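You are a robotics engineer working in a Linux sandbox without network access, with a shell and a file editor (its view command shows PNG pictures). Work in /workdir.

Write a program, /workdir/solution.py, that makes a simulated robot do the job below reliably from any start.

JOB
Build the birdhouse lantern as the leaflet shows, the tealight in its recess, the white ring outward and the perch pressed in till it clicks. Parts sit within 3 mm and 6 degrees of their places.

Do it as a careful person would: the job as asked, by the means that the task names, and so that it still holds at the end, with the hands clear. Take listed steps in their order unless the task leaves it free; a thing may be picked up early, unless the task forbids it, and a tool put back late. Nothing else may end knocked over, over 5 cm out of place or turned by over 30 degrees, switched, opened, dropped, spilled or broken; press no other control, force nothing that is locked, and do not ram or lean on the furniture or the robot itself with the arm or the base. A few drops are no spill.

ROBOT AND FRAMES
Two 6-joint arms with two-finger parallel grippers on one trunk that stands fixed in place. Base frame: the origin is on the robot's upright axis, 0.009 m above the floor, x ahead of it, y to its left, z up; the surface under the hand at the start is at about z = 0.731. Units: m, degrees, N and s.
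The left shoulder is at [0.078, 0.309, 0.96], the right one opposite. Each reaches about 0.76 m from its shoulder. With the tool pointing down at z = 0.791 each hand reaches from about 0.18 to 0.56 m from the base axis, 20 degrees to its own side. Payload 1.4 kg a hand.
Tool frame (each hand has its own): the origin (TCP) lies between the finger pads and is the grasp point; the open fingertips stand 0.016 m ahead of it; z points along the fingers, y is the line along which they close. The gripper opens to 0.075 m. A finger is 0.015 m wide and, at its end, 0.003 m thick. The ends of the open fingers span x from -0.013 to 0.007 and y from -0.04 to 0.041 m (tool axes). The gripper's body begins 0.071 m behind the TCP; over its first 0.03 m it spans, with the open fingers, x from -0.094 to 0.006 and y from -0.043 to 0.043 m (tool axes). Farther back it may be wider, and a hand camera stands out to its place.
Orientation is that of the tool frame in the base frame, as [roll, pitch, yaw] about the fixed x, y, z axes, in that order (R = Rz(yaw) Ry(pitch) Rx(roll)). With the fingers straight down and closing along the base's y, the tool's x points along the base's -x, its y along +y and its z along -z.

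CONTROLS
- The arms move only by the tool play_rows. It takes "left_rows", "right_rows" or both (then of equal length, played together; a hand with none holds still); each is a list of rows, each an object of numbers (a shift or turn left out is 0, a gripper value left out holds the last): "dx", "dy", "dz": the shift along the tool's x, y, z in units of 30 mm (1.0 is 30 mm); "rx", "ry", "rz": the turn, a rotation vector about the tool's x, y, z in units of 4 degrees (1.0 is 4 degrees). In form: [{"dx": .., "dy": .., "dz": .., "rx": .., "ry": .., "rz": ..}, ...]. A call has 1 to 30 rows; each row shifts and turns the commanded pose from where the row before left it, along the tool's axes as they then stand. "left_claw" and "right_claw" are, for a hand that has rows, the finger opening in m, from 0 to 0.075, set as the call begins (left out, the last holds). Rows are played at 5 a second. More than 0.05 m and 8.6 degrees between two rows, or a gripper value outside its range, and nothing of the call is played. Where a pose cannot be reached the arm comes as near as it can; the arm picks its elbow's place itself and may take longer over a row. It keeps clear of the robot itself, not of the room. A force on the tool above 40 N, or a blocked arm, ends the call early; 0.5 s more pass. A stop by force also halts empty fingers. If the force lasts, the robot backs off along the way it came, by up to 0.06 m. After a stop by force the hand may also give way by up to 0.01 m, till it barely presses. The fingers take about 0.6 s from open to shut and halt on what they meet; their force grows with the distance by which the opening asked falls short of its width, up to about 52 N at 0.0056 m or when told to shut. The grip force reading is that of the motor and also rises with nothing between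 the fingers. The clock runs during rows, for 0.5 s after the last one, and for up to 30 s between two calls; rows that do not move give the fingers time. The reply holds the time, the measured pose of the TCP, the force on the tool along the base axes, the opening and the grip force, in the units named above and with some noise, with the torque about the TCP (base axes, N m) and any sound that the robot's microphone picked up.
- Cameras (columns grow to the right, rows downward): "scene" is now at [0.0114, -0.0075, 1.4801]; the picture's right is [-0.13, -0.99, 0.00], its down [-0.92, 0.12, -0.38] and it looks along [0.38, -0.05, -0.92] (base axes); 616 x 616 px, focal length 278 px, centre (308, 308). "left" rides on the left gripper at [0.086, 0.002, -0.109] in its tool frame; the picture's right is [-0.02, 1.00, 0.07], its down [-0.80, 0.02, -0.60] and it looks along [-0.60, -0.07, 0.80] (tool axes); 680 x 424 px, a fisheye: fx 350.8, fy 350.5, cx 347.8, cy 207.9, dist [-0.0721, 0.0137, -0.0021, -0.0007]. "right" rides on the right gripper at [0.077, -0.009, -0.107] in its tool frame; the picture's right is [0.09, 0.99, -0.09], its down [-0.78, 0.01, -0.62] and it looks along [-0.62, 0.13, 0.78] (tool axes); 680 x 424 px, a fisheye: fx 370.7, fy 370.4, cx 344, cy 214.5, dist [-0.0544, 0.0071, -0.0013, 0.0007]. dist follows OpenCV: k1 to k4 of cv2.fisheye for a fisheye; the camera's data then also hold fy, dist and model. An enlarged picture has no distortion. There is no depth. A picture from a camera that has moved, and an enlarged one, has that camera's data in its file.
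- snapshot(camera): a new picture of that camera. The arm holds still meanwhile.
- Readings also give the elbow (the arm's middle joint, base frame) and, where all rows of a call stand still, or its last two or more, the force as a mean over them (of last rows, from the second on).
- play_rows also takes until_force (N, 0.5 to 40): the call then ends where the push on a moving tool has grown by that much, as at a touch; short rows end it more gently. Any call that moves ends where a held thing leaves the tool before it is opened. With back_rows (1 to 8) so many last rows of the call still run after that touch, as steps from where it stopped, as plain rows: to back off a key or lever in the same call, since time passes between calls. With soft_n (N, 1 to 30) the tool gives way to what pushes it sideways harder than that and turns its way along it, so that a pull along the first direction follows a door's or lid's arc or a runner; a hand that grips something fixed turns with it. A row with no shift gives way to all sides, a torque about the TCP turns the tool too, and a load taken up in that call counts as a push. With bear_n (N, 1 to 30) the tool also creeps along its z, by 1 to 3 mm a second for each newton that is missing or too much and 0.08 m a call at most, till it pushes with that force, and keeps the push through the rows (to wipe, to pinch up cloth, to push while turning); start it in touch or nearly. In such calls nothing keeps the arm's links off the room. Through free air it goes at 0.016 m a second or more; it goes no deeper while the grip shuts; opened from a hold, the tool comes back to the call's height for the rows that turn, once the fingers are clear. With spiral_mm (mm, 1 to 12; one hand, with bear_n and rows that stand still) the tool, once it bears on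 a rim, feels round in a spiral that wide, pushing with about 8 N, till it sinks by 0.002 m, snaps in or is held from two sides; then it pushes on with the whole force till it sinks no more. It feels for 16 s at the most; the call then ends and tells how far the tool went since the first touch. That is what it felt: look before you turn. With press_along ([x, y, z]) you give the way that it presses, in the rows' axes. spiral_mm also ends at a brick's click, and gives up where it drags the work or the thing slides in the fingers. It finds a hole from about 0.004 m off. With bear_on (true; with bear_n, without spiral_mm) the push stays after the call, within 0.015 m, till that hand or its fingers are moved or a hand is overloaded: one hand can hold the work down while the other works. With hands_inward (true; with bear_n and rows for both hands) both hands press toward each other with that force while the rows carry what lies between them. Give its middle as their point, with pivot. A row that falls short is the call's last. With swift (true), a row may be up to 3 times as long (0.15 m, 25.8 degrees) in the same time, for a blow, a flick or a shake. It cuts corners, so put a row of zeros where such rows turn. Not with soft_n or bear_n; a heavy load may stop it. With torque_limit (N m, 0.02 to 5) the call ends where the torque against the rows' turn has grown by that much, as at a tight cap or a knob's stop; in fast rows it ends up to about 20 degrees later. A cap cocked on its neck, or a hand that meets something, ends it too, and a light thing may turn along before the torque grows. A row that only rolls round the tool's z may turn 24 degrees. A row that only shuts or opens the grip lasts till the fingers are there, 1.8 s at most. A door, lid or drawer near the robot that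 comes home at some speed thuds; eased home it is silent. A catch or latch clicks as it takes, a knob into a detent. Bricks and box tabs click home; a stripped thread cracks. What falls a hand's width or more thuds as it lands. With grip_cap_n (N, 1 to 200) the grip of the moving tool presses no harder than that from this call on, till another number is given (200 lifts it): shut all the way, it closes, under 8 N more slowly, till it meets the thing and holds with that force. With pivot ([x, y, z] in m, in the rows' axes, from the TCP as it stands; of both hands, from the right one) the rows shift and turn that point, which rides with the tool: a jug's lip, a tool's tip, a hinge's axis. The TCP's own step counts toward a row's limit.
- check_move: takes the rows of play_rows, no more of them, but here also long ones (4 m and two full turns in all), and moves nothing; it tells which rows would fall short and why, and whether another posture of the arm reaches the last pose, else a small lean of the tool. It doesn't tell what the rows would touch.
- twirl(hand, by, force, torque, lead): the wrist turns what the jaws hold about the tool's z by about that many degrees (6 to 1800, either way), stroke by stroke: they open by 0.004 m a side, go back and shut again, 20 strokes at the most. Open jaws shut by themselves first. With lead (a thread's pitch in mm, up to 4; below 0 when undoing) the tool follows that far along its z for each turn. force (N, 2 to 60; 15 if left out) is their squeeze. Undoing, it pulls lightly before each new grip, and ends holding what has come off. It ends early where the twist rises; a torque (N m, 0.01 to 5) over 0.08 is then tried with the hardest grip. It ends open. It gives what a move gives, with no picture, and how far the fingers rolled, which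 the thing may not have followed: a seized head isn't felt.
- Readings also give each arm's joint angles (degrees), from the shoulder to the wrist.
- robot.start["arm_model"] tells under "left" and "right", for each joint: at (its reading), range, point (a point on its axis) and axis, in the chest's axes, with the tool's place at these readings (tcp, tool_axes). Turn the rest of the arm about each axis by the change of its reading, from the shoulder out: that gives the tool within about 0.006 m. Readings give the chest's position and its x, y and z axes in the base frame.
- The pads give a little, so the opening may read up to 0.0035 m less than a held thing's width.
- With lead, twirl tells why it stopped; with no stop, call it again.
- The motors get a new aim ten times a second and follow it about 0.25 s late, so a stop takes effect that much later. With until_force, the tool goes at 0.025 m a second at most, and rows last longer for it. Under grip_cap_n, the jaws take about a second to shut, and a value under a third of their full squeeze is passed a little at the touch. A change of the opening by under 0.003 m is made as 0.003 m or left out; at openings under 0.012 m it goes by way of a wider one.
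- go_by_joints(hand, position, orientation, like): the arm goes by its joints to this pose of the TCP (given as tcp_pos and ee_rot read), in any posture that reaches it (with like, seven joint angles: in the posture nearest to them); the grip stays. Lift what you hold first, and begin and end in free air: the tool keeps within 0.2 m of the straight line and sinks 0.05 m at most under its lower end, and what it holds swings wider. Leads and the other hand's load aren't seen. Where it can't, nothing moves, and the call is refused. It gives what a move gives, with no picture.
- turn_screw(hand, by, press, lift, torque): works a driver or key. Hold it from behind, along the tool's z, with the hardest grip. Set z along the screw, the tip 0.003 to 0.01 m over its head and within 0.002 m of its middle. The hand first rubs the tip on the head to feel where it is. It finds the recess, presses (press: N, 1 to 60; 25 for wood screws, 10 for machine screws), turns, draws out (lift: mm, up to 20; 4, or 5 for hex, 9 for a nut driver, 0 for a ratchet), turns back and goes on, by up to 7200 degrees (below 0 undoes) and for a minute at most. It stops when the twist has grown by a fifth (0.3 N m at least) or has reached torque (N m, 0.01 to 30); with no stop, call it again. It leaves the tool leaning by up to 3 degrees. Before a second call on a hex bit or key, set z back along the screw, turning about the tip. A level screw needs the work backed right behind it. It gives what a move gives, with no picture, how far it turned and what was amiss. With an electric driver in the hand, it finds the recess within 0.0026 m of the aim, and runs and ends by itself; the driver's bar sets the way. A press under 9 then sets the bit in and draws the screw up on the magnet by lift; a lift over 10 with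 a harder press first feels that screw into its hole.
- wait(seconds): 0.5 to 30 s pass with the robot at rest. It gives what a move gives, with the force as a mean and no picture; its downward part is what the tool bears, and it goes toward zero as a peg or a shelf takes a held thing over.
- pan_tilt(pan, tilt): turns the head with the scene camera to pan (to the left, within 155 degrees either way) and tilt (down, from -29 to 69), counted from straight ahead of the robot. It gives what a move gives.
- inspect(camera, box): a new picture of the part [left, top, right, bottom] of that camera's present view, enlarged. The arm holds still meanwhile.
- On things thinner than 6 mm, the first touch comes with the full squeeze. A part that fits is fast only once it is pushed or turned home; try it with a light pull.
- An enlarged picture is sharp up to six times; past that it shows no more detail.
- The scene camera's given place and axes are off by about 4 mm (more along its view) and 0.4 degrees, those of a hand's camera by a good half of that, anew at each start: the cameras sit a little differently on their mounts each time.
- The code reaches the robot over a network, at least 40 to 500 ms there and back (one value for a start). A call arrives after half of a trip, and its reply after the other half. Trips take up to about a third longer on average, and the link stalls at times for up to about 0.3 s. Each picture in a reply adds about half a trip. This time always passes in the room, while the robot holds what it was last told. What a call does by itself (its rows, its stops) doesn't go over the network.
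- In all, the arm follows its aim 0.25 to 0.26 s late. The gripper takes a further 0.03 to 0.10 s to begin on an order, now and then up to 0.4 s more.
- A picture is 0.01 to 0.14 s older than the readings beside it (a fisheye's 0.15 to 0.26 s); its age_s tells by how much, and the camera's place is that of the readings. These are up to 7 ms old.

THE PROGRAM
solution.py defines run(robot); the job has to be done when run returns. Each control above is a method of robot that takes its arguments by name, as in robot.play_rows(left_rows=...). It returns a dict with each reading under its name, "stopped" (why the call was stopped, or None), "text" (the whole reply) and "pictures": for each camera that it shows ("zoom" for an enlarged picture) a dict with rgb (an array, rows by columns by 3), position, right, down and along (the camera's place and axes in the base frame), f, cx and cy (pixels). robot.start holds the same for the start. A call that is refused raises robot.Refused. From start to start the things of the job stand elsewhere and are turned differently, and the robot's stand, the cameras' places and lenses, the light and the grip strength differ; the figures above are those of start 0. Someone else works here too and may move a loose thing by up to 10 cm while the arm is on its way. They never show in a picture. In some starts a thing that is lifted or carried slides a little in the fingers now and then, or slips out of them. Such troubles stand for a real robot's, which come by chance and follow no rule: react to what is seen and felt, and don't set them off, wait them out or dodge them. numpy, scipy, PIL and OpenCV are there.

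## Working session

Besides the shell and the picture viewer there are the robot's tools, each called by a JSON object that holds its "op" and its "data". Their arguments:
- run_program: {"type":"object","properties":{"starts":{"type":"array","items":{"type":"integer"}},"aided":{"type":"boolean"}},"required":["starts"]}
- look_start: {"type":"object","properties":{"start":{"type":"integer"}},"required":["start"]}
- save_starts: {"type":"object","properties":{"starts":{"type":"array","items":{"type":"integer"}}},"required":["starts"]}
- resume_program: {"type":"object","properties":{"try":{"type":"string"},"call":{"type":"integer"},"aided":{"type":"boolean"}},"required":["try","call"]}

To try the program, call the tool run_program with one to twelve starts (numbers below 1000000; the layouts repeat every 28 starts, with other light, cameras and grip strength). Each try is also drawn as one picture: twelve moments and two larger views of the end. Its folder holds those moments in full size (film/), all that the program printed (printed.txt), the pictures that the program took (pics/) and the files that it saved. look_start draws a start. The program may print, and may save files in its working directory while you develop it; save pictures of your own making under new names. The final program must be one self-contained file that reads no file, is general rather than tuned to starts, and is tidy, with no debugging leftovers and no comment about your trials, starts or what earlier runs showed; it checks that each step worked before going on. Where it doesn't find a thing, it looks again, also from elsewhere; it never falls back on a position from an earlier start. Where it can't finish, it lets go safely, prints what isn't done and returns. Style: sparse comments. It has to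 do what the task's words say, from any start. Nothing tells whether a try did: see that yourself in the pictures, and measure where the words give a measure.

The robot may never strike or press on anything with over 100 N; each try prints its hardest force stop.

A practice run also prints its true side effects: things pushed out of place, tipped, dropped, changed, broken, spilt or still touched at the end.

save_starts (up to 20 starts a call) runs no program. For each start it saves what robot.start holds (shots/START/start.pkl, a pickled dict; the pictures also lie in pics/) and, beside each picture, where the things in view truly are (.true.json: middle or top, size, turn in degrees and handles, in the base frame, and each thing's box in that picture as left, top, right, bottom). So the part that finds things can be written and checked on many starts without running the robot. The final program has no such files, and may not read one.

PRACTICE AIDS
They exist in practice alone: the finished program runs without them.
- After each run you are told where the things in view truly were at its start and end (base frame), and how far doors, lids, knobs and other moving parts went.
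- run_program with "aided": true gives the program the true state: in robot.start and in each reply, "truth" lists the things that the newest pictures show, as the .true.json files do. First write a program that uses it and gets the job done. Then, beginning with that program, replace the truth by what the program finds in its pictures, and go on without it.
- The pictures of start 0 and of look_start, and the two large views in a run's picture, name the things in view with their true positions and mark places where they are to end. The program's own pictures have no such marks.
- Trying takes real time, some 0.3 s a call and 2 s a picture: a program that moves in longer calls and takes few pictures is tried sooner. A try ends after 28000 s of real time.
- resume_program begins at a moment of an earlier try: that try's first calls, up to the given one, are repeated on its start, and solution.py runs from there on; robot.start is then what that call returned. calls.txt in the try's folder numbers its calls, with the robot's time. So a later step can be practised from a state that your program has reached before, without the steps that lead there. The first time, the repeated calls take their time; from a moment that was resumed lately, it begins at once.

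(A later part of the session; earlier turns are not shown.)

```bash
cd /workdir && wc -l src/*.py && cat tmp/survall.sh && tail -n 40 tmp/o1 tmp/o2 tmp/o3; ps aux | grep python | head
```

```text
   272 src/a_core.py
   156 src/b_shape.py
    74 src/c_kit.py
   207 src/d_fit.py
   208 src/e_robot.py
   352 src/f_find.py
   221 src/g_site.py
   566 src/h_plan.py
   565 src/i_job.py
  2621 total
cd /workdir; L=$(for s in $(ls -d runs/0[3-9]*_start* | sed 's/.*start//' | sort -nu); do ls -d runs/0[3-9]*_start$s 2>/dev/null | while read d; do [ -f $d/look001.pkl ] && [ -f $d/pics/004_scene.png -o -f $d/pics/003_scene.png -o -f $d/pics/005_scene.png ] && basename $d; done | head -1; done); set -- $L; n=$(($#/2)); (python3 tmp/surv.py ${@:1:$n} > tmp/o1 2>&1 & python3 tmp/surv.py ${@:$((n+1))} > tmp/o2 2>&1; wait); cat tmp/o1 tmp/o2
==> tmp/o1 <==
0 1.000 fl98 ga51/21 wa91 po74 ro76/26 bi90/00 pe92/39 te79/38 3 51s
1 1.000 fl97 ga51/25 wa87 po71 ro86/32 bi67 pe90/38 te76/33 3 44s
2 0.984 fl99 ga54/25 wa81 po92 ro85/27 bi96/00 pe92/44 te81/40 3 40s
3 0.997 fl99 ga48/24 wa78 po94 ro83/26 bi73/22 pe91/34 te89/29 2 43s
4 0.982 fl99 ga45/24 wa76 po83 ro93/24 bi93/18 pe91/45 te82/36 3 46s

==> tmp/o2 <==
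16 1.006 fl66 ga47/23 wa61 po86 ro91/32 bi75/00 pe93/28 te82/34 2 49s floor 610/33
17 0.992 fl97 ga59/20 wa83 po81 ro95/09 bi89/07 pe90/28 te77/18 2 39s
18 0.960 fl67 ga64/33 wa77 po57 ro46/24 bi70/18 pe83/56 te64/35 3 42s
20 0.987 fl97 ga53/31 wa84 po82 ro81/27 bi67/17 pe89/31 te86/28 3 40s
21 0.995 fl97 ga47/22 wa94 po76 ro88/22 bi77/16 pe91/55 te84/25 3 45s

==> tmp/o3 <==
agent    25682  0.0  0.0   4320  2636 ?        S    00:05   0:00 grep python
```

```bash
cd /workdir && cat src/f_find.py
```

```text
# ---------------------------------------------------------------- finding things on the bench

# the colour by which a thing is spotted, and the width of that patch (m)
PATCHES = {"roof": ("red", 0.12), "bird": ("blue", 0.022), "perch": ("red", 0.015), "tealight": ("white", 0.034),
           "gable wall": ("green", 0.06), "entrance wall": ("yellow", 0.06), "low wall": ("teal", 0.06)}
FLAT = [(90, 0, 0), (-90, 0, 0)]
RESTS = {"tealight": [(0, 0, 0), (90, 0, 0), (137, 0, 0)], "roof": [(0, 0, 0), *FLAT, (0, 135, 0), (0, -135, 0)],
         "post": [*FLAT, (0, 0, 0), (180, 0, 0)], "bird": [(0, 0, 0), *FLAT], "perch": [(0, 0, 0)]} | dict.fromkeys(WALLS, FLAT[:1])
HALF_TURN = np.diag([-1.0, -1, 1, 1])
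FINE = (2, 1.2, 0.7, 0.4)
FOUND, LIKELY, SURE = 0.48, 0.6, 0.7


def overhead(views, f=700):
    """Joins pictures of the scene camera into one that looks straight down."""
    right = unit(views[0].T[:3, 0] * (1, 1, 0))
    R, size = np.column_stack([right, np.cross(-Z, right), -Z]), (int(1.8 * f), int(1.25 * f))
    centre, rgb = (size[0] / 2, size[1] + 0.12 * f), np.zeros((*size[::-1], 3), np.uint8)

    def lens(focal, middle):
        return np.array([[focal, 0, middle[0]], [0, focal, middle[1]], [0, 0, 1]])

    for view in views:
        H = lens(f, centre) @ R.T @ view.T[:3, :3] @ np.linalg.inv(lens(view.f[0], view.centre))
        cv2.warpPerspective(view.rgb, H, size, rgb, borderMode=cv2.BORDER_TRANSPARENT)
    return View(rgb, pose(views[0].origin, R), f, centre)


def likeness(tracks):
    """How well fitted tracks agree with their pictures in edges and in colour, from 0 to 1."""
    tracks = [t for t in tracks if len(t.edges)]
    total = sum(t.extent for t in tracks)
    return sum(t.support * (0.4 + 0.6 * t.paint()) * t.extent for t in tracks) / (total + 0.005)


def spread_of(part, sigmas):
    """A doubt along the part's own axes if it has a seat, and along those of the bench if it lies free."""
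    return part.doubt(sigmas, None if part.parent else pose(part.middle))


def best_first(scored):
    return sorted(scored, key=lambda entry: -entry[0])


def surest(scored, name, least=FOUND):
    if not scored or best_first(scored)[0][0] < least:
        raise Trouble(f"the {name} is not in sight")
    return best_first(scored)[0][1:]


def on_face(leaflet, across=range(-200, 201, 20), up=range(20, 301, 20)):
    return leaflet.place(grid(across, up, [0]) @ LEAFLET_FACE / 1000)


def colours_at(view, points):
    return sample(view.rgb, view.project(points)[None])[0]


def print_marks(view, leaflet):
    """How much a leaflet's face looks like paper with a bold title, from 0 to 1."""
    paper = np.median(colours_at(view, on_face(leaflet)), 0) + 1
    rim = np.mean(norm(colours_at(view, on_face(leaflet, up=(14, 150, 286))) / paper - 1) < 0.25)
    title = colours_at(view, on_face(leaflet, range(-200, 0, 2), (298, 303, 308))).reshape(5, -1, 3)
    ink = np.median((title.max(-1) < 0.72 * paper.max()).mean(1))
    return min(ink / 0.25, (1 - ink) / 0.2, 1) * min(rim / 0.7, 1) * (paper.min() > 0.68 * paper.max())


def find_leaflets(view, level, shown):
    """The leaflets, which stand side by side. They hide neither each other nor the things that are shown."""
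    found, leaflets = [], []
    for u, v, swing in grid(np.linspace(0.06, 0.94, 9), np.linspace(0.3, 0.55, 4), (-45, -15, 15, 45)):
        foot = view.on_level(view.size * (u, v), level)
        part = Part("leaflet", upright(foot, np.arctan2(foot[1], foot[0]) + (swing - 90) * DEG))
        found.append((search(view, [part], part, part.doubt([40, 40, 20, 0, 0, 7]), (), 60), part))
    found = [(search(view, [p], p, p.doubt([12, 12, 20, 0, 0, 3]), (), 130) * print_marks(view, p), p)
             for _, p in best_first(found)[:60]]
    for score, part in best_first(found):
        part.rescale((view.origin[2] - level) / (view.origin[2] - part.origin[2]), view.origin)
        apart = all(abs(p.local(part.origin)[0]) > 0.44 for p in leaflets) and norm(part.origin[:2]) > 0.5
        marks = np.concatenate([(p.middle + 4 * p.corners) / 5 for p in shown] + [on_face(p) for p in leaflets])
        plain = view.sees(part.middle) and not part.hides(marks, view.origin).any()
        if score > 0.26 and apart and plain:
            leaflets.append(part)
    return leaflets


def resting(kind, scale):
    """The poses in which a part can lie on the bench, the usual one first."""
    R = turn(np.array(RESTS[kind]) * DEG)
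    ends = SHAPES[kind].edges[:, 0] + np.array([1, -1])[:, None, None] * SHAPES[kind].edges[:, 1]
    return pose(-(ends.reshape(-1, 3) @ R[:, 2].T).min(0)[:, None] * Z * scale, R)


def in_sight(view, points, blockers):
    hidden = [blocker.hides(points.reshape(-1, 3), view.origin).reshape(points.shape[:-1]) for blocker in blockers]
    return view.sees(points) & ~np.any(hidden, 0)


def face_ring(wall, views, blockers):
    """Turns the entrance wall round if the pictures so far show its white ring on the other face. Tells whether it did."""
    for view in views:
        facing = -unit(wall.local(view.origin) - Z * 0.072)[1]
        band, paint = (wall.place(np.c_[ring(size, (0, 72)), np.full(24, 2.6 * np.sign(facing))] @ SIDEWAYS / 1000)
                       for size in (35, 52))
        shown = in_sight(view, band, blockers) & view.sees(paint)
        band, paint = (sample(view.rgb, view.project(points)[None]) for points in (band, paint))
        shown &= paint_map(paint, "yellow")[0] > 0.5
        pale = band[0].min(1) / (band[0].max(1) + 1.0) - paint[0].min(1) / (paint[0].max(1) + 1.0)
        weight = facing * abs(facing) * (abs(facing) * view.density(wall.middle) > 300)
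        wall.signs = wall.signs - Y * weight * np.where(pale > 0.2, 1, -1)[shown].sum()
    if wrong := wall.signs[1] > 0.15:
        wall.seat, wall.signs = wall.seat @ HALF_TURN, -wall.signs
    return wrong


def face_grooves(post, views, blockers):
    """Turns a post by quarters till its grooves are where the pictures so far show them. Tells whether it did."""
    across = np.array([-6.2, 6.2, -1.6, -0.8, 0, 0.8, 1.6])[:, None]
    for view, face in itertools.product(views, (X, Y, -X, -Y)):
        stripe = np.linspace(6 * Z, 74 * Z, 12) + 10.3 * face
        notch = np.linspace(7 * face, 8.6 * face, 3) + 80.3 * Z
        for line, normal in ((stripe, face), (notch, Z)):
            facing = unit(post.local(view.origin) - line[1] / 1000) @ normal
            if facing > max(0.25, 500 / view.density(post.middle)):
                points = post.place((line[:, None] + across * np.cross(Z, face)) / 1000)
                colours = sample(view.rgb, view.project(points))[in_sight(view, points, blockers).all(1)] + 8.0
                contrast = abs(np.log(colours[:, 2:, None] / colours[:, None, :2])).mean(-1).min(-1).max(-1)
                post.signs = post.signs + face * np.clip(contrast / 0.24 - 1, -1, 1).sum()
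    turns = turn(np.arange(4)[:, None] * Z * np.pi / 2)
    k = (turns @ (X + Y) @ post.signs + (2, 0, 0, 0)).argmax()
    post.seat, post.signs = post.seat @ pose(R=turns[k]), post.signs @ turns[k]
    return k > 0


FACINGS = {"post": face_grooves, "entrance wall": face_ring}


class Clutter:
    """The brightly painted pieces of other kits that a survey shows, taken as low lumps."""

    def __init__(self, survey):
        view, self.top = survey.map.shrunk(0.25), survey.level + 0.034
        painted = paint_map(view.rgb, "red") + paint_map(view.rgb, "teal") > 0.9
        points = view.on_level(np.argwhere(painted)[:, ::-1], survey.level + 0.015)
        for blocker, offset in itertools.product(survey.blockers, np.c_[ring(0.02, sides=5), np.full(5, -0.014)]):
            points = points[~blocker.hides(points + offset, view.origin) & (blocker.distance(points) > 0.015)]
        self.tree = KDTree(points[:, :2])

    def distance(self, points):
        found = points[..., 2] - self.top
        low = found < 0.03
        found[low] = np.maximum(found[low], self.tree.query(points[low, :2], distance_upper_bound=0.07)[0] - 0.004)
        return found


def changes(now, then):
    """A picture that is white where two pictures from one place differ by more than their exposure."""
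    ratio = np.log(np.divide(*(cv2.GaussianBlur(view.rgb + 30.0, (0, 0), 2) for view in (now, then))))
    return View(np.uint8(255 * (abs(ratio - np.median(ratio, (0, 1))) > 0.06)), now.seat, now.f, now.centre)


class Traces:
    """Where a lost part may lie: near the kit, and hidden from the scene camera or changed since its first survey."""

    def __init__(self, site, scene, kind):
        view = self.view = overhead(list(map(changes, scene.views, site.first_survey.views))).shrunk(0.25)
        points = view.on_level(np.indices(view.size).T, scene.level + 0.024)
        suspect = (view.rgb.max(-1) > 60) | ~in_sight(view, points, scene.blockers)
        twins = [part for part in site.all_of(kind) if not part.lost]
        self.mask = cv2.dilate(np.float32(suspect), None) * site.on_bench(points, 0.2) * in_sight(view, points, twins)

    def cover(self, part, shifts=np.zeros((1, 3))):
        """The share of the part that lies in such places, for each shift of it."""
        points = 0.8 * part.place(part.shape.points[::3]) + 0.2 * part.middle
        return sample(self.mask, self.view.project(points + shifts[:, None])).mean(1)


class Survey:
    """Pictures of the bench from one point, in which things are found. The later ones are sharper tiles of the first."""

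    def __init__(self, views, level, blockers):
        self.map, self.tiles = (overhead(views), views[1:]) if views[1:] else (views[0], views)
        self.views, self.level, self.blockers, self.traces = views, level, list(blockers), None

    def refine(self, part, sigmas, others=(), riders=()):
        group = [part, *riders]
        tracks = [Track(tile, member, [*group, *others, *self.blockers]) for tile in self.tiles for member in group]
        fit(tracks, {part: spread_of(part, sigmas)}, FINE)
        return likeness(tracks)

    def match(self, part, sigmas, riders=(), span=90):
        """Fits a thing, with what rides on it, from within these spreads. Gives their likeness."""
        search(self.map, [part, *riders], part, spread_of(part, sigmas), [part, *riders, *self.blockers], span)
        return self.refine(part, np.minimum(sigmas, (3, 3, 30, 3, 3, 3)), (), riders)

    def openness(self, part):
        """A factor that is below 1 for a match that would be mostly hidden."""
        shown = sum(Track(tile, part, [part, *self.blockers]).extent for tile in self.tiles)
        return min(1.5 * shown / max(Track(self.map, part, [part]).extent, 2 * norm(part.shape.high - part.shape.low)), 1)

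    def seeds(self, part, by_colour):
        """Shifts that would put the part on each patch of its colour, or all over the bench, and their spread (mm)."""
        if by_colour:
            (colour, width), chart = PATCHES[part.kind], chart_of(self.map, 0.5)
            uv = 2 * chart.patches(colour, width * chart.view.f[0] / (self.map.origin[2] - self.level))
            painted = [solid for solid in part.shape.solids if solid.colour == colour][-1]
            mark, spread = part.place((painted.low + painted.high) @ painted.axes / 2), 5 + 160 * width
            count = 120 if colour == "white" else 20
        else:
            pitch = 30 if self.traces else 120
            uv = grid(*(np.arange(pitch / 2, n, pitch) for n in self.map.size))
            mark, spread, count = part.middle, pitch / 4.8, len(uv)
        spots = self.map.on_level(uv, mark[2])
        near = np.min([norm((spots - arm_base(hand))[:, :2]) for hand in HANDS], 0) < 0.8
        if self.traces and near.any():
            near &= self.traces.cover(part, spots - mark) > 0.55
        return spots[near][in_sight(self.map, spots[near] + Z * 0.02, self.blockers)][:count] - mark, spread

    def distinct(self, found, count=8):
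        kept = []
        for _, part in best_first(found):
            if len(kept) < count and all(norm(part.corners - p.corners).max() > 0.006 for p in kept):
                if not self.traces or self.traces.cover(part) > 0.75:
                    kept.append(part)
        return kept

    def rate(self, part, sigmas):
        score = self.match(part, sigmas, span=140)
        if part.kind in FACINGS and FACINGS[part.kind](part, self.tiles, [part, *self.blockers]):
            score = self.refine(part, sigmas)
        return score * self.openness(part), part

    def find(self, kind, scale, rests=(np.eye(4),), rise=0, enough=LIKELY):
        """Matches for a thing of that kind in one of these resting poses, each with its likeness, the best first."""
        models = [Part(kind, upright(Z * self.level, yaw * DEG) @ rest, scale)
                  for rest in rests for yaw in range(0, 360 if lean_of(rest) else SYMMETRY.get(kind, 360), 30)]
        matches = []
        for by_colour in (True, False) if kind in PATCHES else (False,):
            found = []
            for model in models:
                shifts, spread = self.seeds(model, by_colour)
                for part in map(model.at, shifted(model.T, shifts)):
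                    doubt = spread_of(part, [spread, spread, rise, 0, 0, 7])
                    found.append((search(self.map, [part], part, doubt, [part], 70), part))
            matches = best_first(matches + [self.rate(part, [3, 3, rise, 0, 0, 4]) for part in self.distinct(found)])
            if matches and (matches[0][0] > enough or self.traces and kind != "tealight"):
                break
        return matches

    def settle(self, part):
        """Moves a match along the line of sight till it rests on the bench or on something there."""
        shifts = np.arange(0.08, -0.25, -0.002)[:, None] * unit(part.middle - self.map.origin)
        points = part.place(part.shape.points) + shifts[:, None]
        gaps = np.min([points[..., 2] - self.level] + [b.distance(points) + 0.002 for b in self.blockers], (0, 2))
        part.put(shifted(part.T, shifts[(gaps > -0.001).argmax()]))

    def gap_around(self, part):
        return min(blocker.distance(part.place(part.shape.points)).min() for blocker in self.blockers)

    def prop(self, part):
        """Fits a match that rests on something else."""
        part.askew = True
        for sigmas in ([4, 4, 4, 5, 5, 5], [2, 2, 2, 2, 2, 2]):
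            self.settle(part)
            self.match(part, sigmas)
        self.settle(part)
        return self.rate(part, [1, 1, 1, 2, 2, 2])[0] * (self.gap_around(part) < 0.005), part

    def find_askew(self, near):
        """Matches that lie or lean on something, about where this one is."""
        if (upon := self.prop(copy.copy(near)))[0] > 0.8:
            return [upon]
        found, centre, reach = [], near.shape.corners.mean(0) * near.scale, 130 * norm(near.shape.high - near.shape.low)
        for R in Rotation.random(400, 0).as_matrix():
            part = near.at(pose(near.middle - R @ centre, R))
            found.append((search(self.map, [part], part, spread_of(part, [reach, reach, 0, 9, 9, 9]), [part], 36), part))
        return [(score - 0.06, part) for score, part in (upon, *map(self.prop, self.distinct(found, 16)))]

    def sightings(self, part):
        """Batches of matches for a lost part: in its rack or old place, resting on the bench, and lying anyhow."""
        for haunt in part.haunts:
            match = Part(part.kind, haunt.seat, part.scale, haunt.parent)
            sigmas = [4, 0.3, 0, 4, 0, 0.5] if haunt.parent and part.kind in WALLS else [2, 2, 0, 0, 0, 4]
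            if haunt.parent and haunt.chain[-1].kind == "floor":
                match, sigmas = part.at(haunt.T), [4, 4, 8, 4, 4, 4]
                match.askew = True
            yield [self.rate(match, sigmas)]
        level, fallen = self.find(part.kind, part.scale, resting(part.kind, part.scale)), part.middle[2] < self.level
        for k, (score, match) in enumerate(level):
            if all(norm(match.middle - other.middle) > 0.05 for _, other in level[:k]):
                room = self.gap_around(match)
                doubtful = room < (0.015 if fallen or score < LIKELY else -0.003)
                yield [(score + (0.03 if room > -0.003 else -0.1), match)] + (self.find_askew(match) if doubtful else [])

    def follow(self, root, riders):
        """Whether a thing is seen where it was. A rack or the floor is followed up to a hand's length."""
        home, trials = root.seat, [(FOUND, root.seat)]
        for spread, swing, yaw in [(3, 2, 0)] + [(40, 10, yaw) for yaw in (0, 40, -40) if root.kind not in RESTS]:
            if best_first(trials)[0][0] < SURE:
                root.seat = home @ upright(0 * Z, yaw * DEG)
                trials.append((self.match(root, [spread, spread, 0, 0, 0, swing], riders), root.seat))
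        score, root.seat = best_first(trials)[0]
        return score > FOUND

    def post_rack(self, scale):
        """The rack and its posts, each turned as its grooves show."""
        found = []
        for (_, match), yaw in itertools.product(self.find("post rack", scale), (0, np.pi)):
            rack = match.at(match.T @ upright(0 * Z, yaw))
            posts = [Part("post", spot(x, y, 16, 0, scale), scale, rack) for x, y in RACK_SOCKETS]
            found.append((np.mean([self.refine(post, [1, 1, 0, 0, 0, 4], [rack, *posts]) for post in posts]), rack, posts))
        rack, posts = surest(found, "post rack")
        for post in posts:
            face_grooves(post, self.tiles, [rack, *posts, *self.blockers])
            self.refine(post, [0.5, 0.5, 0.5, 0, 0, 3], [rack, *posts])
        return [rack, *posts]

    def wall_rack(self, scale):
        """The rack and its walls, the entrance wall turned as its white ring shows."""
        found, gables = [], self.find("gable wall", scale, [pose(Z * 0.005)], enough=0.35)
        for (_, gable), (x, y) in itertools.product(gables[:3], RACK_SLOTS):
            rack = Part("wall rack", gable.T @ inverse(spot(x, y, 5, 0, scale)), scale)
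            order = (("gable wall", x, y), ("entrance wall", -x, y), ("low wall", x, -y), ("low wall", -x, -y))
            parts = [rack] + [Part(kind, spot(a, b, 5, 0, scale), scale, rack) for kind, a, b in order]
            found.append((search(self.map, parts, rack, rack.doubt([8, 8, 0, 0, 0, 4], gable.T), parts, 130), parts))
        for _, parts in best_first(found)[:1]:
            self.refine(parts[0], [3, 3, 0, 0, 0, 2], parts)
            for wall in parts[1:]:
                search(self.map, [wall], wall, wall.doubt([4, 0.3, 0, 3, 0, 0.5]), parts)
            found = [(np.mean([self.refine(wall, [2, 0.4, 0, 2, 0, 0.7], parts) for wall in parts[1:]]), parts)]
        (parts,) = surest(found, "wall rack")
        face_ring(parts[2], self.tiles, parts)
        return parts

    def kit(self):
        """All of the kit, the floor first, and the leaflets. A loose part that isn't found counts as lost."""
        eye, (floor,) = self.map.origin, surest(self.find("floor", 1.0, rise=35), "floor", LIKELY)
        floor.rescale((eye[2] - self.level) / (eye[2] - floor.origin[2]), eye)
        parts = [floor, *self.wall_rack(floor.scale)]
        leaflets = find_leaflets(self.views[0], self.level, parts)
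        self.blockers += parts + leaflets
        parts += self.post_rack(floor.scale)
        self.blockers += parts[-5:]
        for kind in ("roof", "bird", "perch", "tealight"):
            matches = self.find(kind, floor.scale, resting(kind, floor.scale)[:1])
            score, part = matches[0] if matches else (0, Part(kind, np.eye(4), floor.scale))
            part.lost = score < FOUND
            parts.append(part)
            self.blockers.append(part)
        return parts, leaflets
```

```bash
cd /workdir && cat src/a_core.py src/c_kit.py src/e_robot.py
```

```text
"""Builds the birdhouse lantern: tealight, posts, walls, perch, roof and bird."""
import collections
import contextlib
import copy
import dataclasses
import functools
import itertools

import cv2
import numpy as np
from numpy.lib.stride_tricks import sliding_window_view
from scipy.linalg import block_diag
from scipy.spatial import Delaunay, KDTree
from scipy.spatial.transform import Rotation

HANDS = ("left", "right")
SIDE = {"left": 1.0, "right": -1.0}
X, Y, Z = np.eye(3)
DEG = np.pi / 180


class Trouble(Exception):
    """A step did not work."""


class Surprise(Trouble):
    """Things are not as planned, but it is known how they are."""


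# ---------------------------------------------------------------- poses

def unit(v):
    v = np.asarray(v, float)
    return v / np.maximum(norm(v), 1e-12)[..., None]


def turn(vector):
    return Rotation.from_rotvec(np.array(vector, float)).as_matrix()


def turn_vector(R):
    return Rotation.from_matrix(np.array(R)).as_rotvec()


def pose(p=(0, 0, 0), R=np.eye(3)):
    p, R = np.asarray(p, float), np.asarray(R, float)
    T = np.zeros(np.broadcast_shapes(p.shape[:-1], R.shape[:-2]) + (4, 4))
    T[..., :3, :3], T[..., :3, 3], T[..., 3, 3] = R, p, 1
    return T


def upright(p, yaw):
    return pose(p, turn(Z * yaw))


def inverse(T):
    R = np.swapaxes(T[..., :3, :3], -1, -2)
    return pose(-(R @ T[..., :3, 3:])[..., 0], R)


def apply(T, points):
    points = np.asarray(points, float)
    if points.ndim == 1:
        return T[..., :3, :3] @ points + T[..., :3, 3]
    return points @ np.swapaxes(T[..., :3, :3], -1, -2) + T[..., None, :3, 3]


def shifted(T, shift):
    return pose(T[..., :3, 3] + shift, T[..., :3, :3])


def nudged(T, step):
    """T shifted by step[:3] and turned about its own origin by step[3:], in base axes."""
    return pose(T[..., :3, 3] + step[..., :3], turn(step[..., 3:]) @ T[..., :3, :3])


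def gap(A, B):
    """The step that takes A to B."""
    R = B[..., :3, :3] @ np.swapaxes(A[..., :3, :3], -1, -2)
    return np.concatenate([B[..., :3, 3] - A[..., :3, 3], turn_vector(R)], -1)


def yaw_of(T):
    return np.arctan2(T[1, 0], T[0, 0])


def lean_of(T):
    return np.arccos(np.clip(T[..., 2, 2], -1, 1))


def wrap(angle, period=2 * np.pi):
    return (angle + period / 2) % period - period / 2


def norm(v):
    return np.sqrt(np.einsum("...i,...i", v, v))


def grid(*axes):
    return np.stack(np.meshgrid(*axes, indexing="ij"), -1).reshape(-1, len(axes))


class Body:
    """Something with a pose. It may ride on another body."""

    def __init__(self, seat, parent=None):
        self.seat, self.parent = seat, parent

    @property
    def T(self):
        return self.parent.T @ self.seat if self.parent else self.seat

    @property
    def origin(self):
        return self.T[:3, 3]

    @property
    def chain(self):
        return [self] + (self.parent.chain if self.parent else [])

    def put(self, T):
        self.seat = inverse(self.parent.T) @ T if self.parent else T

    def ride(self, parent):
        T, self.parent = self.T, parent
        self.put(T)

    def doubt(self, sigmas, frame=None):
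        """The covariance of a step of this body, from spreads (mm, degrees) along a frame's axes."""
        frame = self.T if frame is None else frame
        M = np.kron(np.eye(2), frame[:3, :3])
        M[:3, 3:] = np.cross(frame[:3, :3].T, self.origin - frame[:3, 3]).T
        M = M * np.maximum(sigmas, 0.003) * np.repeat([0.001, DEG], 3)
        return M @ M.T


# ---------------------------------------------------------------- arm kinematics

DOWN = np.diag([-1.0, 1.0, -1.0])
UPPER_ARM, FOREARM, FOREARM_BEND = 0.264, np.hypot(0.245, 0.06), np.arctan2(0.245, 0.06)
SHOULDER_OUT, WRIST_LINK = 0.02, 0.074
WRIST_TO_TCP = np.array([0.044, 0, 0.1663])
JOINT_LOW = np.array([-100, -88, -88, -178, -88, -118]) * DEG
JOINT_HIGH = np.array([100, 118, 85, -2, 88, 118]) * DEG
JOINT_STIFFNESS = np.array([280, 280, 200, 12, 12, 10])


def arm_base(hand):
    return np.array([0.06, 0.3 * SIDE[hand], 0.96])


def joints_of(hand, T):
    """Joint angles for tool poses T, and how far the elbow is from stretching out (m)."""
    R = T[..., :3, :3]
    w = T[..., :3, 3] - R @ WRIST_TO_TCP - arm_base(hand)
    swing = np.arctan2(w[..., 1], w[..., 0])
    c, s = np.cos(swing)[..., None], np.sin(swing)[..., None]
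    M = R @ DOWN
    out, across = c * M[..., 0, :] + s * M[..., 1, :], c * M[..., 1, :] - s * M[..., 0, :]
    pitch = np.arctan2(out[..., 2], M[..., 2, 2])
    side = -np.arcsin(np.clip(across[..., 2], -1, 1))
    roll = np.arctan2(across[..., 0], across[..., 1])
    r = np.hypot(w[..., 0], w[..., 1]) + WRIST_LINK * np.sin(pitch) - SHOULDER_OUT
    h = w[..., 2] + WRIST_LINK * np.cos(pitch)
    d = np.hypot(r, h)
    bend = np.arccos(np.clip((d * d - UPPER_ARM ** 2 - FOREARM ** 2) / (2 * UPPER_ARM * FOREARM), -1, 1))
    lift = np.arctan2(r, h) - np.arctan2(FOREARM * np.sin(bend), UPPER_ARM + FOREARM * np.cos(bend))
    elbow = bend - FOREARM_BEND
    q = np.stack([swing, lift, elbow, wrap(pitch - lift - elbow), side, roll], -1)
    return q, UPPER_ARM + FOREARM - d


def arm_points(hand, q):
    """Shoulder, elbow and both wrist joints for joint angles q."""
    out = np.stack([np.cos(q[..., 0]), np.sin(q[..., 0]), 0 * q[..., 0]], -1)
    points = [arm_base(hand) + SHOULDER_OUT * out]
    angles = (q[..., 1], q[..., 1] + q[..., 2] + FOREARM_BEND, q[..., 1:4].sum(-1) + np.pi)
    for length, a in zip((UPPER_ARM, FOREARM, WRIST_LINK), angles):
        points.append(points[-1] + length * (np.sin(a)[..., None] * out + np.cos(a)[..., None] * Z))
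    return np.stack(points, -2)


def tool_at(hand, q):
    angles = np.stack([q[..., 0], q[..., 1:4].sum(-1), q[..., 4]], -1)
    R = Rotation.from_euler("ZYX", angles).as_matrix() @ turn(q[..., 5:] * Z) @ DOWN
    return pose(arm_points(hand, q)[..., 3, :] + R @ WRIST_TO_TCP, R)


def joint_axes(hand, T):
    """A point on each joint's axis and that axis, with the tool at T."""
    q = joints_of(hand, T)[0]
    shoulder, elbow, wrist, knuckle = arm_points(hand, q)
    across = turn(Z * q[0]) @ Y
    side = turn(Z * q[0]) @ turn(Y * q[1:4].sum()) @ X
    return (np.array([arm_base(hand), shoulder, elbow, wrist, knuckle, knuckle]),
            np.array([Z, across, across, across, side, -T[:3, 2]]))


def joint_moves(hand, T):
    """The step of the tool at T for a turn of each joint."""
    points, axes = joint_axes(hand, T)
    return np.c_[np.cross(axes, T[:3, 3] - points), axes]


def lead_for(hand, T, force):
    """The step by which the command has to lead the tool at T for it to push with that force."""
    moves = joint_moves(hand, T)
    return (moves[:, :3] @ force / JOINT_STIFFNESS) @ moves


def joint_room(hand, T):
    """How far the poses T are inside the arm's range, as an angle; below 0 where out of reach."""
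    q, slack = joints_of(hand, T)
    room = np.minimum(q - JOINT_LOW, JOINT_HIGH - q).min(-1)
    return np.minimum(room, (slack - 0.002) * 8)


# ---------------------------------------------------------------- cameras

OPPONENT = np.array([[0.33, 0.34, 0.33], [0.9, -0.9, 0], [0.45, 0.45, -0.9]], np.float32).T


class View(Body):
    """A picture with its lens and the pose of its camera."""

    def __init__(self, rgb, seat, f, centre, dist=None, parent=None):
        super().__init__(seat, parent)
        self.rgb, self.f, self.centre, self.dist = rgb, np.ones(2) * f, np.asarray(centre, float), dist
        self.size = np.array(rgb.shape[1::-1])
        self.colours = cv2.GaussianBlur(rgb.astype(np.float32), (0, 0), 0.6) @ OPPONENT

    @classmethod
    def of(cls, picture):
        axes = np.column_stack([picture["right"], picture["down"], picture["along"]])
        return cls(np.ascontiguousarray(picture["rgb"], np.uint8), pose(picture["position"], turn(turn_vector(axes))),
                   (picture["f"], picture.get("fy", picture["f"])), (picture["cx"] - 0.5, picture["cy"] - 0.5),
                   picture["dist"] if picture.get("model") == "fisheye" else None)

    def shrunk(self, factor):
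        rgb = cv2.resize(self.rgb, None, fx=factor, fy=factor, interpolation=cv2.INTER_AREA)
        return View(rgb, np.eye(4), self.f * factor, (self.centre + 0.5) * factor - 0.5, self.dist, self)

    def project(self, points):
        local = apply(inverse(self.T), points)
        flat = local[..., :2] / np.maximum(local[..., 2:], 1e-4)
        if self.dist is not None:
            r = np.maximum(norm(flat), 1e-9)
            a = np.arctan(r)
            flat = flat * (a * np.polyval([*self.dist[::-1], 1], a * a) / r)[..., None]
        return flat * self.f + self.centre

    def rays(self, uv):
        flat = (np.asarray(uv, float) - self.centre) / self.f
        if self.dist is not None:
            a = r = np.maximum(norm(flat), 1e-9)
            for _ in range(8):
                a = r / np.polyval([*self.dist[::-1], 1], a * a)
            flat = flat * (np.tan(np.minimum(a, 1.5)) / r)[..., None]
        return unit(np.concatenate([flat, np.ones_like(flat[..., :1])], -1)) @ self.T[:3, :3].T

    def on_level(self, uv, z):
        rays = self.rays(uv)
        return self.origin + rays * ((z - self.origin[2]) / rays[..., 2])[..., None]

    def sees(self, points, margin=0):
        uv = self.project(points)
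        ahead = unit(points - self.origin) @ self.T[:3, 2] > 0.55
        return np.all((uv >= margin) & (uv <= self.size - 1 - margin), -1) & ahead

    def density(self, point):
        """Pixels to the metre at that point."""
        return self.f[0] / norm(point - self.origin)


# ---------------------------------------------------------------- the kit, at nominal size (mm)

WALLS = ("low wall", "gable wall", "entrance wall")
SIDEWAYS, LENGTHWAYS = np.array([X, Z, -Y]), np.array([Y, Z, X])
SOCKETS = [(50, 42), (-50, 42), (-50, -42), (50, -42)]
RACK_SOCKETS = [(-80, -33), (-80, 33), (-20, -33), (-20, 33)]
RACK_SLOTS = [(-56, -32), (56, -32), (-56, 32), (56, 32)]
GABLE = [(-44, 0), (44, 0), (44, 93.1), (0, 124), (-44, 93.1)]
POST = [(-10, -10), (10, -10), (10, -2.5), (5.4, -2.5), (5.4, 2.5), (10, 2.5), (10, 10), (2.5, 10), (2.5, 5.4),
        (-2.5, 5.4), (-2.5, 10), (-10, 10)]
SLOPES = [(-75.8, 5.6), (-75.8, 0), (0, 53.1), (75.8, 0), (75.8, 5.6), (0, 58.8)]
BIRD = [(-30.1, 39.6), (-28, 34.3), (-24.5, 27.8), (-19.5, 21.6), (-14, 17.3), (-9, 15.1), (-2.5, 14.2), (4, 14.9), (9, 16.9),
        (14, 20.6), (17.8, 25.8), (20, 32.3), (20.8, 38.3), (19.5, 42.8), (16, 46.3), (11.3, 48), (7, 46.8), (3.6, 43.3),
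        (1, 38.6), (-1.5, 35.1), (-5, 33.3), (-10, 32.9), (-16, 33.9), (-22, 36.3), (-27, 39)]
WING = [(-16.3, 28), (-13, 24), (-7.5, 20.7), (-3.5, 19.7), (1.5, 21.6), (7.2, 25.8), (5, 28.2), (-1.5, 30.2), (-13, 29.3)]
FINGER_FACE = [(6.3, -58), (6.3, 12), (4.3, 14), (-1.7, 14), (-9.1, 11.5), (-27.7, -9), (-52.7, -31), (-94, -58)]
FINGER_BACK = [(3.6, -55), (23.9, -55), (6.3, -11), (2.8, 12), (0.2, 14), (0, 12)]
LEAFLET_FACE = np.array([X, [0, 0.5, 0.866], [0, -0.866, 0.5]])


def heart(height):
    t = np.linspace(2 * np.pi, 0, 28, endpoint=False)
    up = 13 * np.cos(t) - 5 * np.cos(2 * t) - 2 * np.cos(3 * t) - np.cos(4 * t)
    return np.c_[16 * np.sin(t) ** 3, up] * 1.06 + (0, height)


def board(outline, colour=None, half=2.0):
    return Prism(outline, -half, half, colour, SIDEWAYS)


def rod(diameter, sides, low, high, colour=None):
    return Prism(ring(diameter, sides=sides), low, high, colour, LENGTHWAYS)


def finger(side):
    splay = turn(np.array([2.9, 0, -0.25]) * side * DEG)
    return Shape([Prism(FINGER_FACE, *sorted((-0.5 * side, -2.1 * side)), None, SIDEWAYS @ splay.T),
                  Prism(FINGER_BACK, *sorted((4.3 * side, 6.8 * side)), None, [side * Y, Z, side * X])])


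SHAPES = {
    "floor": Shape([Prism(oblong(150, 134, 7), 0, 16, "brown")],
                   [Prism(oblong(13.3, 13.3, centre=c), 3.6, 16) for c in SOCKETS] + [Prism(ring(41), 10.5, 16)]),
    "post rack": Shape([Prism(oblong(210, 110, 6), 0, 16)],
                       [Prism(oblong(13.3, 13.3, centre=c), 3.6, 16) for c in RACK_SOCKETS]
                       + [Prism(ring(7.4, (60, 0), 12), 6, 16)]),
    "wall rack": Shape([Prism(oblong(220, 110, 6), 0, 19)], [Prism(oblong(93, 5.5, centre=c), 5, 19) for c in RACK_SLOTS]),
    "tealight": Shape([Prism(ring(38), 0, 18.6, "white"), Prism(ring(7.4, sides=12), 18.6, 32)]),
    "post": Shape([Prism(POST, 0, 80), Prism(oblong(11.6, 11.6), -11, 0)]),
    "low wall": Shape([board(oblong(72.4, 80, centre=(0, 40)), "teal")], [board(heart(48))]),
    "gable wall": Shape([board(GABLE, "green")], [board(heart(68))]),
    "entrance wall": Shape([board(GABLE, "yellow")], [board(ring(28.4, (0, 72))), board(ring(6.2, (0, 40), 12))]),
    "perch": Shape([rod(5.45, 12, 0, 6.3), rod(3.6, 12, 6.3, 7.3), rod(16.3, 6, -3.5, -0.55, "red"), rod(15.2, 6, -4.1, 0, "red"),
                    rod(8.2, 12, -24, -4.1), rod(16.15, 6, -39.6, -24.6, "red"), rod(14.9, 6, -40.2, -24, "red")]),
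    "roof": Shape([board(SLOPES, "red", 61.8), Prism(oblong(16, 125.8), 53.8, 74.2, "white")],
                  [Prism(ring(7, sides=12), 62, 74.2)]),
    "bird": Shape([board(BIRD, "blue", 6.3), board(WING, None, 6.6), board([(20, 36), (26.3, 38.2), (20, 40.6)], None, 2.5),
                   Prism(ring(6, sides=12), 0, 11), Prism(ring(13, sides=12), 11, 16)]),
    "leaflet": Shape([Prism(oblong(440, 322, centre=(0, 161)), -3, 0, "white", LEAFLET_FACE)],
                     [Prism(oblong(420, 139, centre=(0, up)), -0.5, 0, None, LEAFLET_FACE) for up in (80, 219)]),
    "plate": Shape([Prism(oblong(300, 820), 810, 893), Prism(oblong(80, 80, centre=(-30, 0)), 893, 1400)]),
    "finger": finger(1),
    "thumb": finger(-1),
    "palm": Shape([Prism(oblong(100, 90, centre=(-44, 0)), -88, -57), Prism(ring(60, (-44, 0), 12), -195, -88),
                   Prism(oblong(30, 36, centre=(-80, 0)), -112, -88), Prism(oblong(90, 18, centre=(30, 0)), -128, -112),
                   Prism(oblong(36, 44, centre=(96, 0)), -144, -112)]),
}
SYMMETRY = {"floor": 180, "roof": 180, "gable wall": 180, "low wall": 180, "post rack": 180, "tealight": 15}


def spot(x, y, z, yaw, scale):
    return upright(np.array([x, y, z]) * scale / 1000, yaw * DEG)


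# ---------------------------------------------------------------- the robot

WIDE_OPEN, FINGERTIP = 0.075, 0.016
HAND_MASS_AT = np.array([-0.03, 0, -0.11])
# sections through a finger: z, how far it reaches along x, its thickness, and a margin (mm)
FINGER_RIBS = [(16, -5, 3, 0.5), (8, -14, 4, 0.5), (0, -22, 6, 1), (-10, -33, 8, 2), (-20, -44, 13, 2.5), (-30, -57, 18, 3),
               (-42, -86, 24, 3), (-58, -92, 26, 3)]
FINGER_BALLS = [(x, side * y, z, margin) for z, end, back, margin in FINGER_RIBS
                for x in np.linspace(end, 6, 2 + (6 - end) // 24) for side in (1, -1) for y in (0.5, back)]
FINGER_BALLS += [(x, side * y, z, margin) for a, b in zip(FINGER_RIBS, FINGER_RIBS[1:])
                 for z, end, back, margin in np.linspace(a, b, 2 + int(norm(np.subtract(a, b)[:2]) / (4 + 2 * a[3])))[1:-1]
                 for x, y in ((end, 0.5), (6, back)) for side in (1, -1)]
HAND_BALLS = np.array(FINGER_BALLS + [(x, y, -73, 15) for x in (-82, -56, -32, -6) for y in (-32, 0, 32)]
                      + [(-44, 0, z, 31) for z in (-100, -125, -150, -170)] + [(-78, 0, -96, 21), (90, -3, -120, 27)]
                      + [(x, 0, -120, 9) for x in (-5, 12, 29, 46, 63)]) / 1000
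FINGERTIPS = HAND_BALLS[:8, :3]


def hand_balls(opening):
    """Middles and radii of balls that cover a hand, in its tool frame."""
    sides = np.sign(HAND_BALLS[:, 1]) * (np.arange(len(HAND_BALLS)) < len(FINGER_BALLS))
    return HAND_BALLS[:, :3] + np.multiply.outer(opening, np.outer(sides, Y / 2)), HAND_BALLS[:, 3]


def hand_parts(opening, tool=None):
    return [Part(kind, pose(Y * side * opening / 2), 1.0, tool) for kind, side in (("finger", 1), ("thumb", -1), ("palm", 0))]


def limb_balls(hand, T):
    """Middles and radii of balls that cover an arm from its shoulder to its wrist."""
    q = joints_of(hand, T)[0]
    shoulder, elbow, wrist, knuckle = np.moveaxis(arm_points(hand, q), -2, 0)
    across = np.stack([-np.sin(q[..., 0]), np.cos(q[..., 0]), 0 * q[..., 0]], -1)
    motor = np.cross(across, unit(wrist - knuckle))
    crook = elbow + 0.06 * np.cross(unit(wrist - elbow), across)
    middles = [a + (b - a) * t for a, b in ((shoulder, elbow), (crook, wrist)) for t in np.linspace(0, 1, 7)]
    middles += [knuckle + 0.06 * motor, (wrist + knuckle) / 2 + 0.05 * motor]
    return np.stack(middles, -2), np.array([0.048] * 9 + [0.04] * 5 + [0.04, 0.034])


class Errors:
    """A running estimate of how far the tools truly are from their readings.

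    Shared by the arms: shift, yaw and scale of the scene camera's world. For each arm: joint offsets, play and
    sag under gravity, and a remainder that holds only near the posture of the last look.
    """

    SHARED = [0.007, 0.007, 0.006, 0.5 * DEG, 0.011]
    OWN = np.r_[np.array([0.5, 0.5, 0.5, 1.3, 1.3, 1.3, 0.35, 0.35, 0.35, 1, 1, 3, 3]) * DEG, np.ones(9)]

    def __init__(self, eye):
        self.eye, self.anchors = eye, {hand: np.zeros(6) for hand in HANDS}
        self.covariance = np.diag(np.r_[self.SHARED, self.OWN, self.OWN] ** 2)
        self.state = np.zeros(len(self.covariance))
        self.columns = dict(zip(HANDS, np.split(np.arange(5, len(self.state)), 2)))
        for columns in self.columns.values():
            self.state[columns[6:9]] = 0.9 * DEG

    def kinship(self, hand, read):
        return np.exp(-(norm(joints_of(hand, read)[0] - self.anchors[hand]) / 0.7) ** 2)

    def rates(self, hand, read):
        points, axes = joint_axes(hand, read)
        out = read[:3, 3] - self.eye
        joints = joint_moves(hand, read).T
        levers = (np.cross(apply(read, HAND_MASS_AT) - points, -Z) * axes).sum(1)
        loaded = np.tanh(levers[3:] / (0.02, 0.02, 0.008))
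        remainder = np.c_[joints * np.r_[0.15, 0.1, 0.1, 0.8 - 0.6 * loaded ** 2] * DEG, np.eye(6, 3) * 5e-4]
        J = np.zeros((6, len(self.state)))
        J[:3, :3], J[:, 3], J[:3, 4] = np.eye(3), np.r_[np.cross(Z, out), Z], out
        J[:, self.columns[hand]] = np.c_[joints, joints[:, 3:] * loaded, (joints * levers)[:, 1:5],
                                         remainder * self.kinship(hand, read)]
        return J

    def offset(self, hand, read):
        return self.rates(hand, read) @ self.state

    def expect(self, arms):
        """Moves on to a look from the arms' present postures and gives the joint doubt of their poses."""
        for arm in arms:
            kin, local = self.kinship(arm.hand, arm.read), self.columns[arm.hand][13:]
            self.state[local] *= kin
            self.covariance[local] *= kin
            self.covariance[:, local] *= kin
            self.covariance[local, local] += 1 - 0.7 * kin ** 2
            self.anchors[arm.hand] = joints_of(arm.hand, arm.read)[0]
        J = np.vstack([self.rates(arm.hand, arm.read) for arm in arms])
        return J @ self.covariance @ J.T

    def learn(self, arms, before, after):
        """Takes in the poses that a look gave the arms, and how it narrowed their doubt."""
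        J = np.vstack([self.rates(arm.hand, arm.read) for arm in arms])
        gain = self.covariance @ J.T @ np.linalg.inv(before)
        self.state += gain @ (np.concatenate([gap(arm.read, arm.T) for arm in arms]) - J @ self.state)
        narrowed = self.covariance - gain @ (before - after) @ gain.T
        self.covariance = (narrowed + narrowed.T) / 2

    def take_scale(self):
        """The factor by which the scene camera's world has to grow; it then counts as done."""
        factor, self.state[4] = 1 / (1 + self.state[4]), 0
        return factor


class Arm(Body):
    """One arm. Its pose is the true one of its tool, as far as that is known."""

    def __init__(self, hand, robot, errors):
        super().__init__(np.eye(4))
        self.hand, self.robot, self.errors = hand, robot, errors
        self.load, self.other, self.squeezing = None, None, False
        self.note(robot.start)
        self.aim, self.mount = self.read, Body(np.eye(4), self)
        self.lens = self.mounted(robot.start["pictures"][hand])

    def note(self, reply):
        angles = reply[self.hand + "_ee_rot"]
        self.read = pose(reply[self.hand + "_tcp_pos"], Rotation.from_euler("xyz", angles, degrees=True).as_matrix())
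        self.opening, self.force = reply[self.hand + "_grip_width"], np.array(reply[self.hand + "_wrist_force"])
        self.reckon()

    def reckon(self):
        self.seat = nudged(self.read, self.errors.offset(self.hand, self.read))

    def at(self, T):
        double = copy.copy(self)
        double.seat = T
        return double

    def setting(self, T):
        """The reading at which the tool truly is at T."""
        read = T
        for _ in range(3):
            read = nudged(T, -self.errors.offset(self.hand, read))
        return read

    def mounted(self, picture):
        view = View.of(picture)
        view.seat, view.parent = inverse(self.read) @ view.seat, self.mount
        return view

    def backlash(self):
        """How far a touch may move the tool within the play of its wrist, as a covariance."""
        moves = joint_moves(self.hand, self.read)[3:] * DEG
        return moves.T @ moves

    def hides(self, points, eye):
        middles, radii = limb_balls(self.hand, self.T)
        rays = unit(points - eye)
        along = np.clip(rays @ (middles - eye).T, 0.03, norm(points - eye)[:, None])
        hidden = (norm(eye + along[..., None] * rays[:, None] - middles) < radii).any(1)
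        for part in hand_parts(self.opening, self):
            hidden[~hidden] = part.hides(points[~hidden], eye + 0.02 * rays[~hidden])
        return hidden

    def distance(self, points):
        middles, radii = limb_balls(self.hand, self.T)
        limbs = (norm(points[..., None, :] - middles) - radii).min(-1)
        return np.min([limbs] + [part.distance(points) for part in hand_parts(self.opening, self)], 0)

    def rows(self, aims):
        poses = np.array([self.aim, *aims])
        steps = inverse(poses[:-1]) @ poses[1:]
        return [dict(zip(("dx", "dy", "dz", "rx", "ry", "rz"), map(float, row)))
                for row in np.c_[steps[:, :3, 3] / 0.03, turn_vector(steps[:, :3, :3]) / (4 * DEG)]]

    def play(self, *paths, **options):
        """Sends the commanded pose along a path, and that of the other arm along a second. Gives the last reply."""
        arms = (self, self.other)
        for first in range(0, len(paths[0]), 30):
            legs = {arm: path[first:first + 30] for arm, path in zip(arms, paths)}
            reply = self.robot.play_rows(**{arm.hand + "_rows": arm.rows(leg) for arm, leg in legs.items()}, **options)
            cut = reply["stopped"] or "out of reach" in reply["text"]
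            for arm in arms:
                arm.note(reply)
                if arm in legs:
                    arm.aim = arm.read if cut else legs[arm][-1]
            for arm in arms:
                if arm.load and (arm.opening < 0.001 or arm is self and "left the tool" in str(reply["stopped"])):
                    kind = arm.load.kind
                    arm.load.lose(fall=1.0)
                    raise Trouble(f"the {kind} slipped out of the fingers")
            if cut:
                break
        return reply

    def move(self, T, stride=0.02, **options):
        """Takes the tool straight to T."""
        step = gap(self.read, self.setting(T))
        count = int(max(norm(step[:3]) / stride, norm(step[3:]) / (5 * DEG))) + 1
        return self.play(nudged(self.aim, np.r_[1:count + 1, count][:, None] / count * step), **options)

    def steer(self, T, points=((0, 0, 0),), within=0.0008, tries=3):
        """Moves to T and works against the joints' friction till these points of the tool are in place."""
        for _ in range(tries):
            if self.move(T)["stopped"]:
                raise Trouble(f"the {self.hand} hand met something")
            if norm((apply(self.T, points) - apply(T, points)) * (1, 1, 0.5)).max() < within:
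                break

    def ease(self, *ways):
        """Rocks the tool a little along each of these directions."""
        self.play([shifted(self.aim, way * reach) for way in ways for reach in (0.002, -0.002, 0.0012, -0.0006, 0)])

    def grip(self, opening, force=200):
        self.squeezing = opening == 0
        return self.play([self.aim] * 2, **{self.hand + "_claw": float(np.clip(opening, 0, WIDE_OPEN))}, grip_cap_n=force)
```

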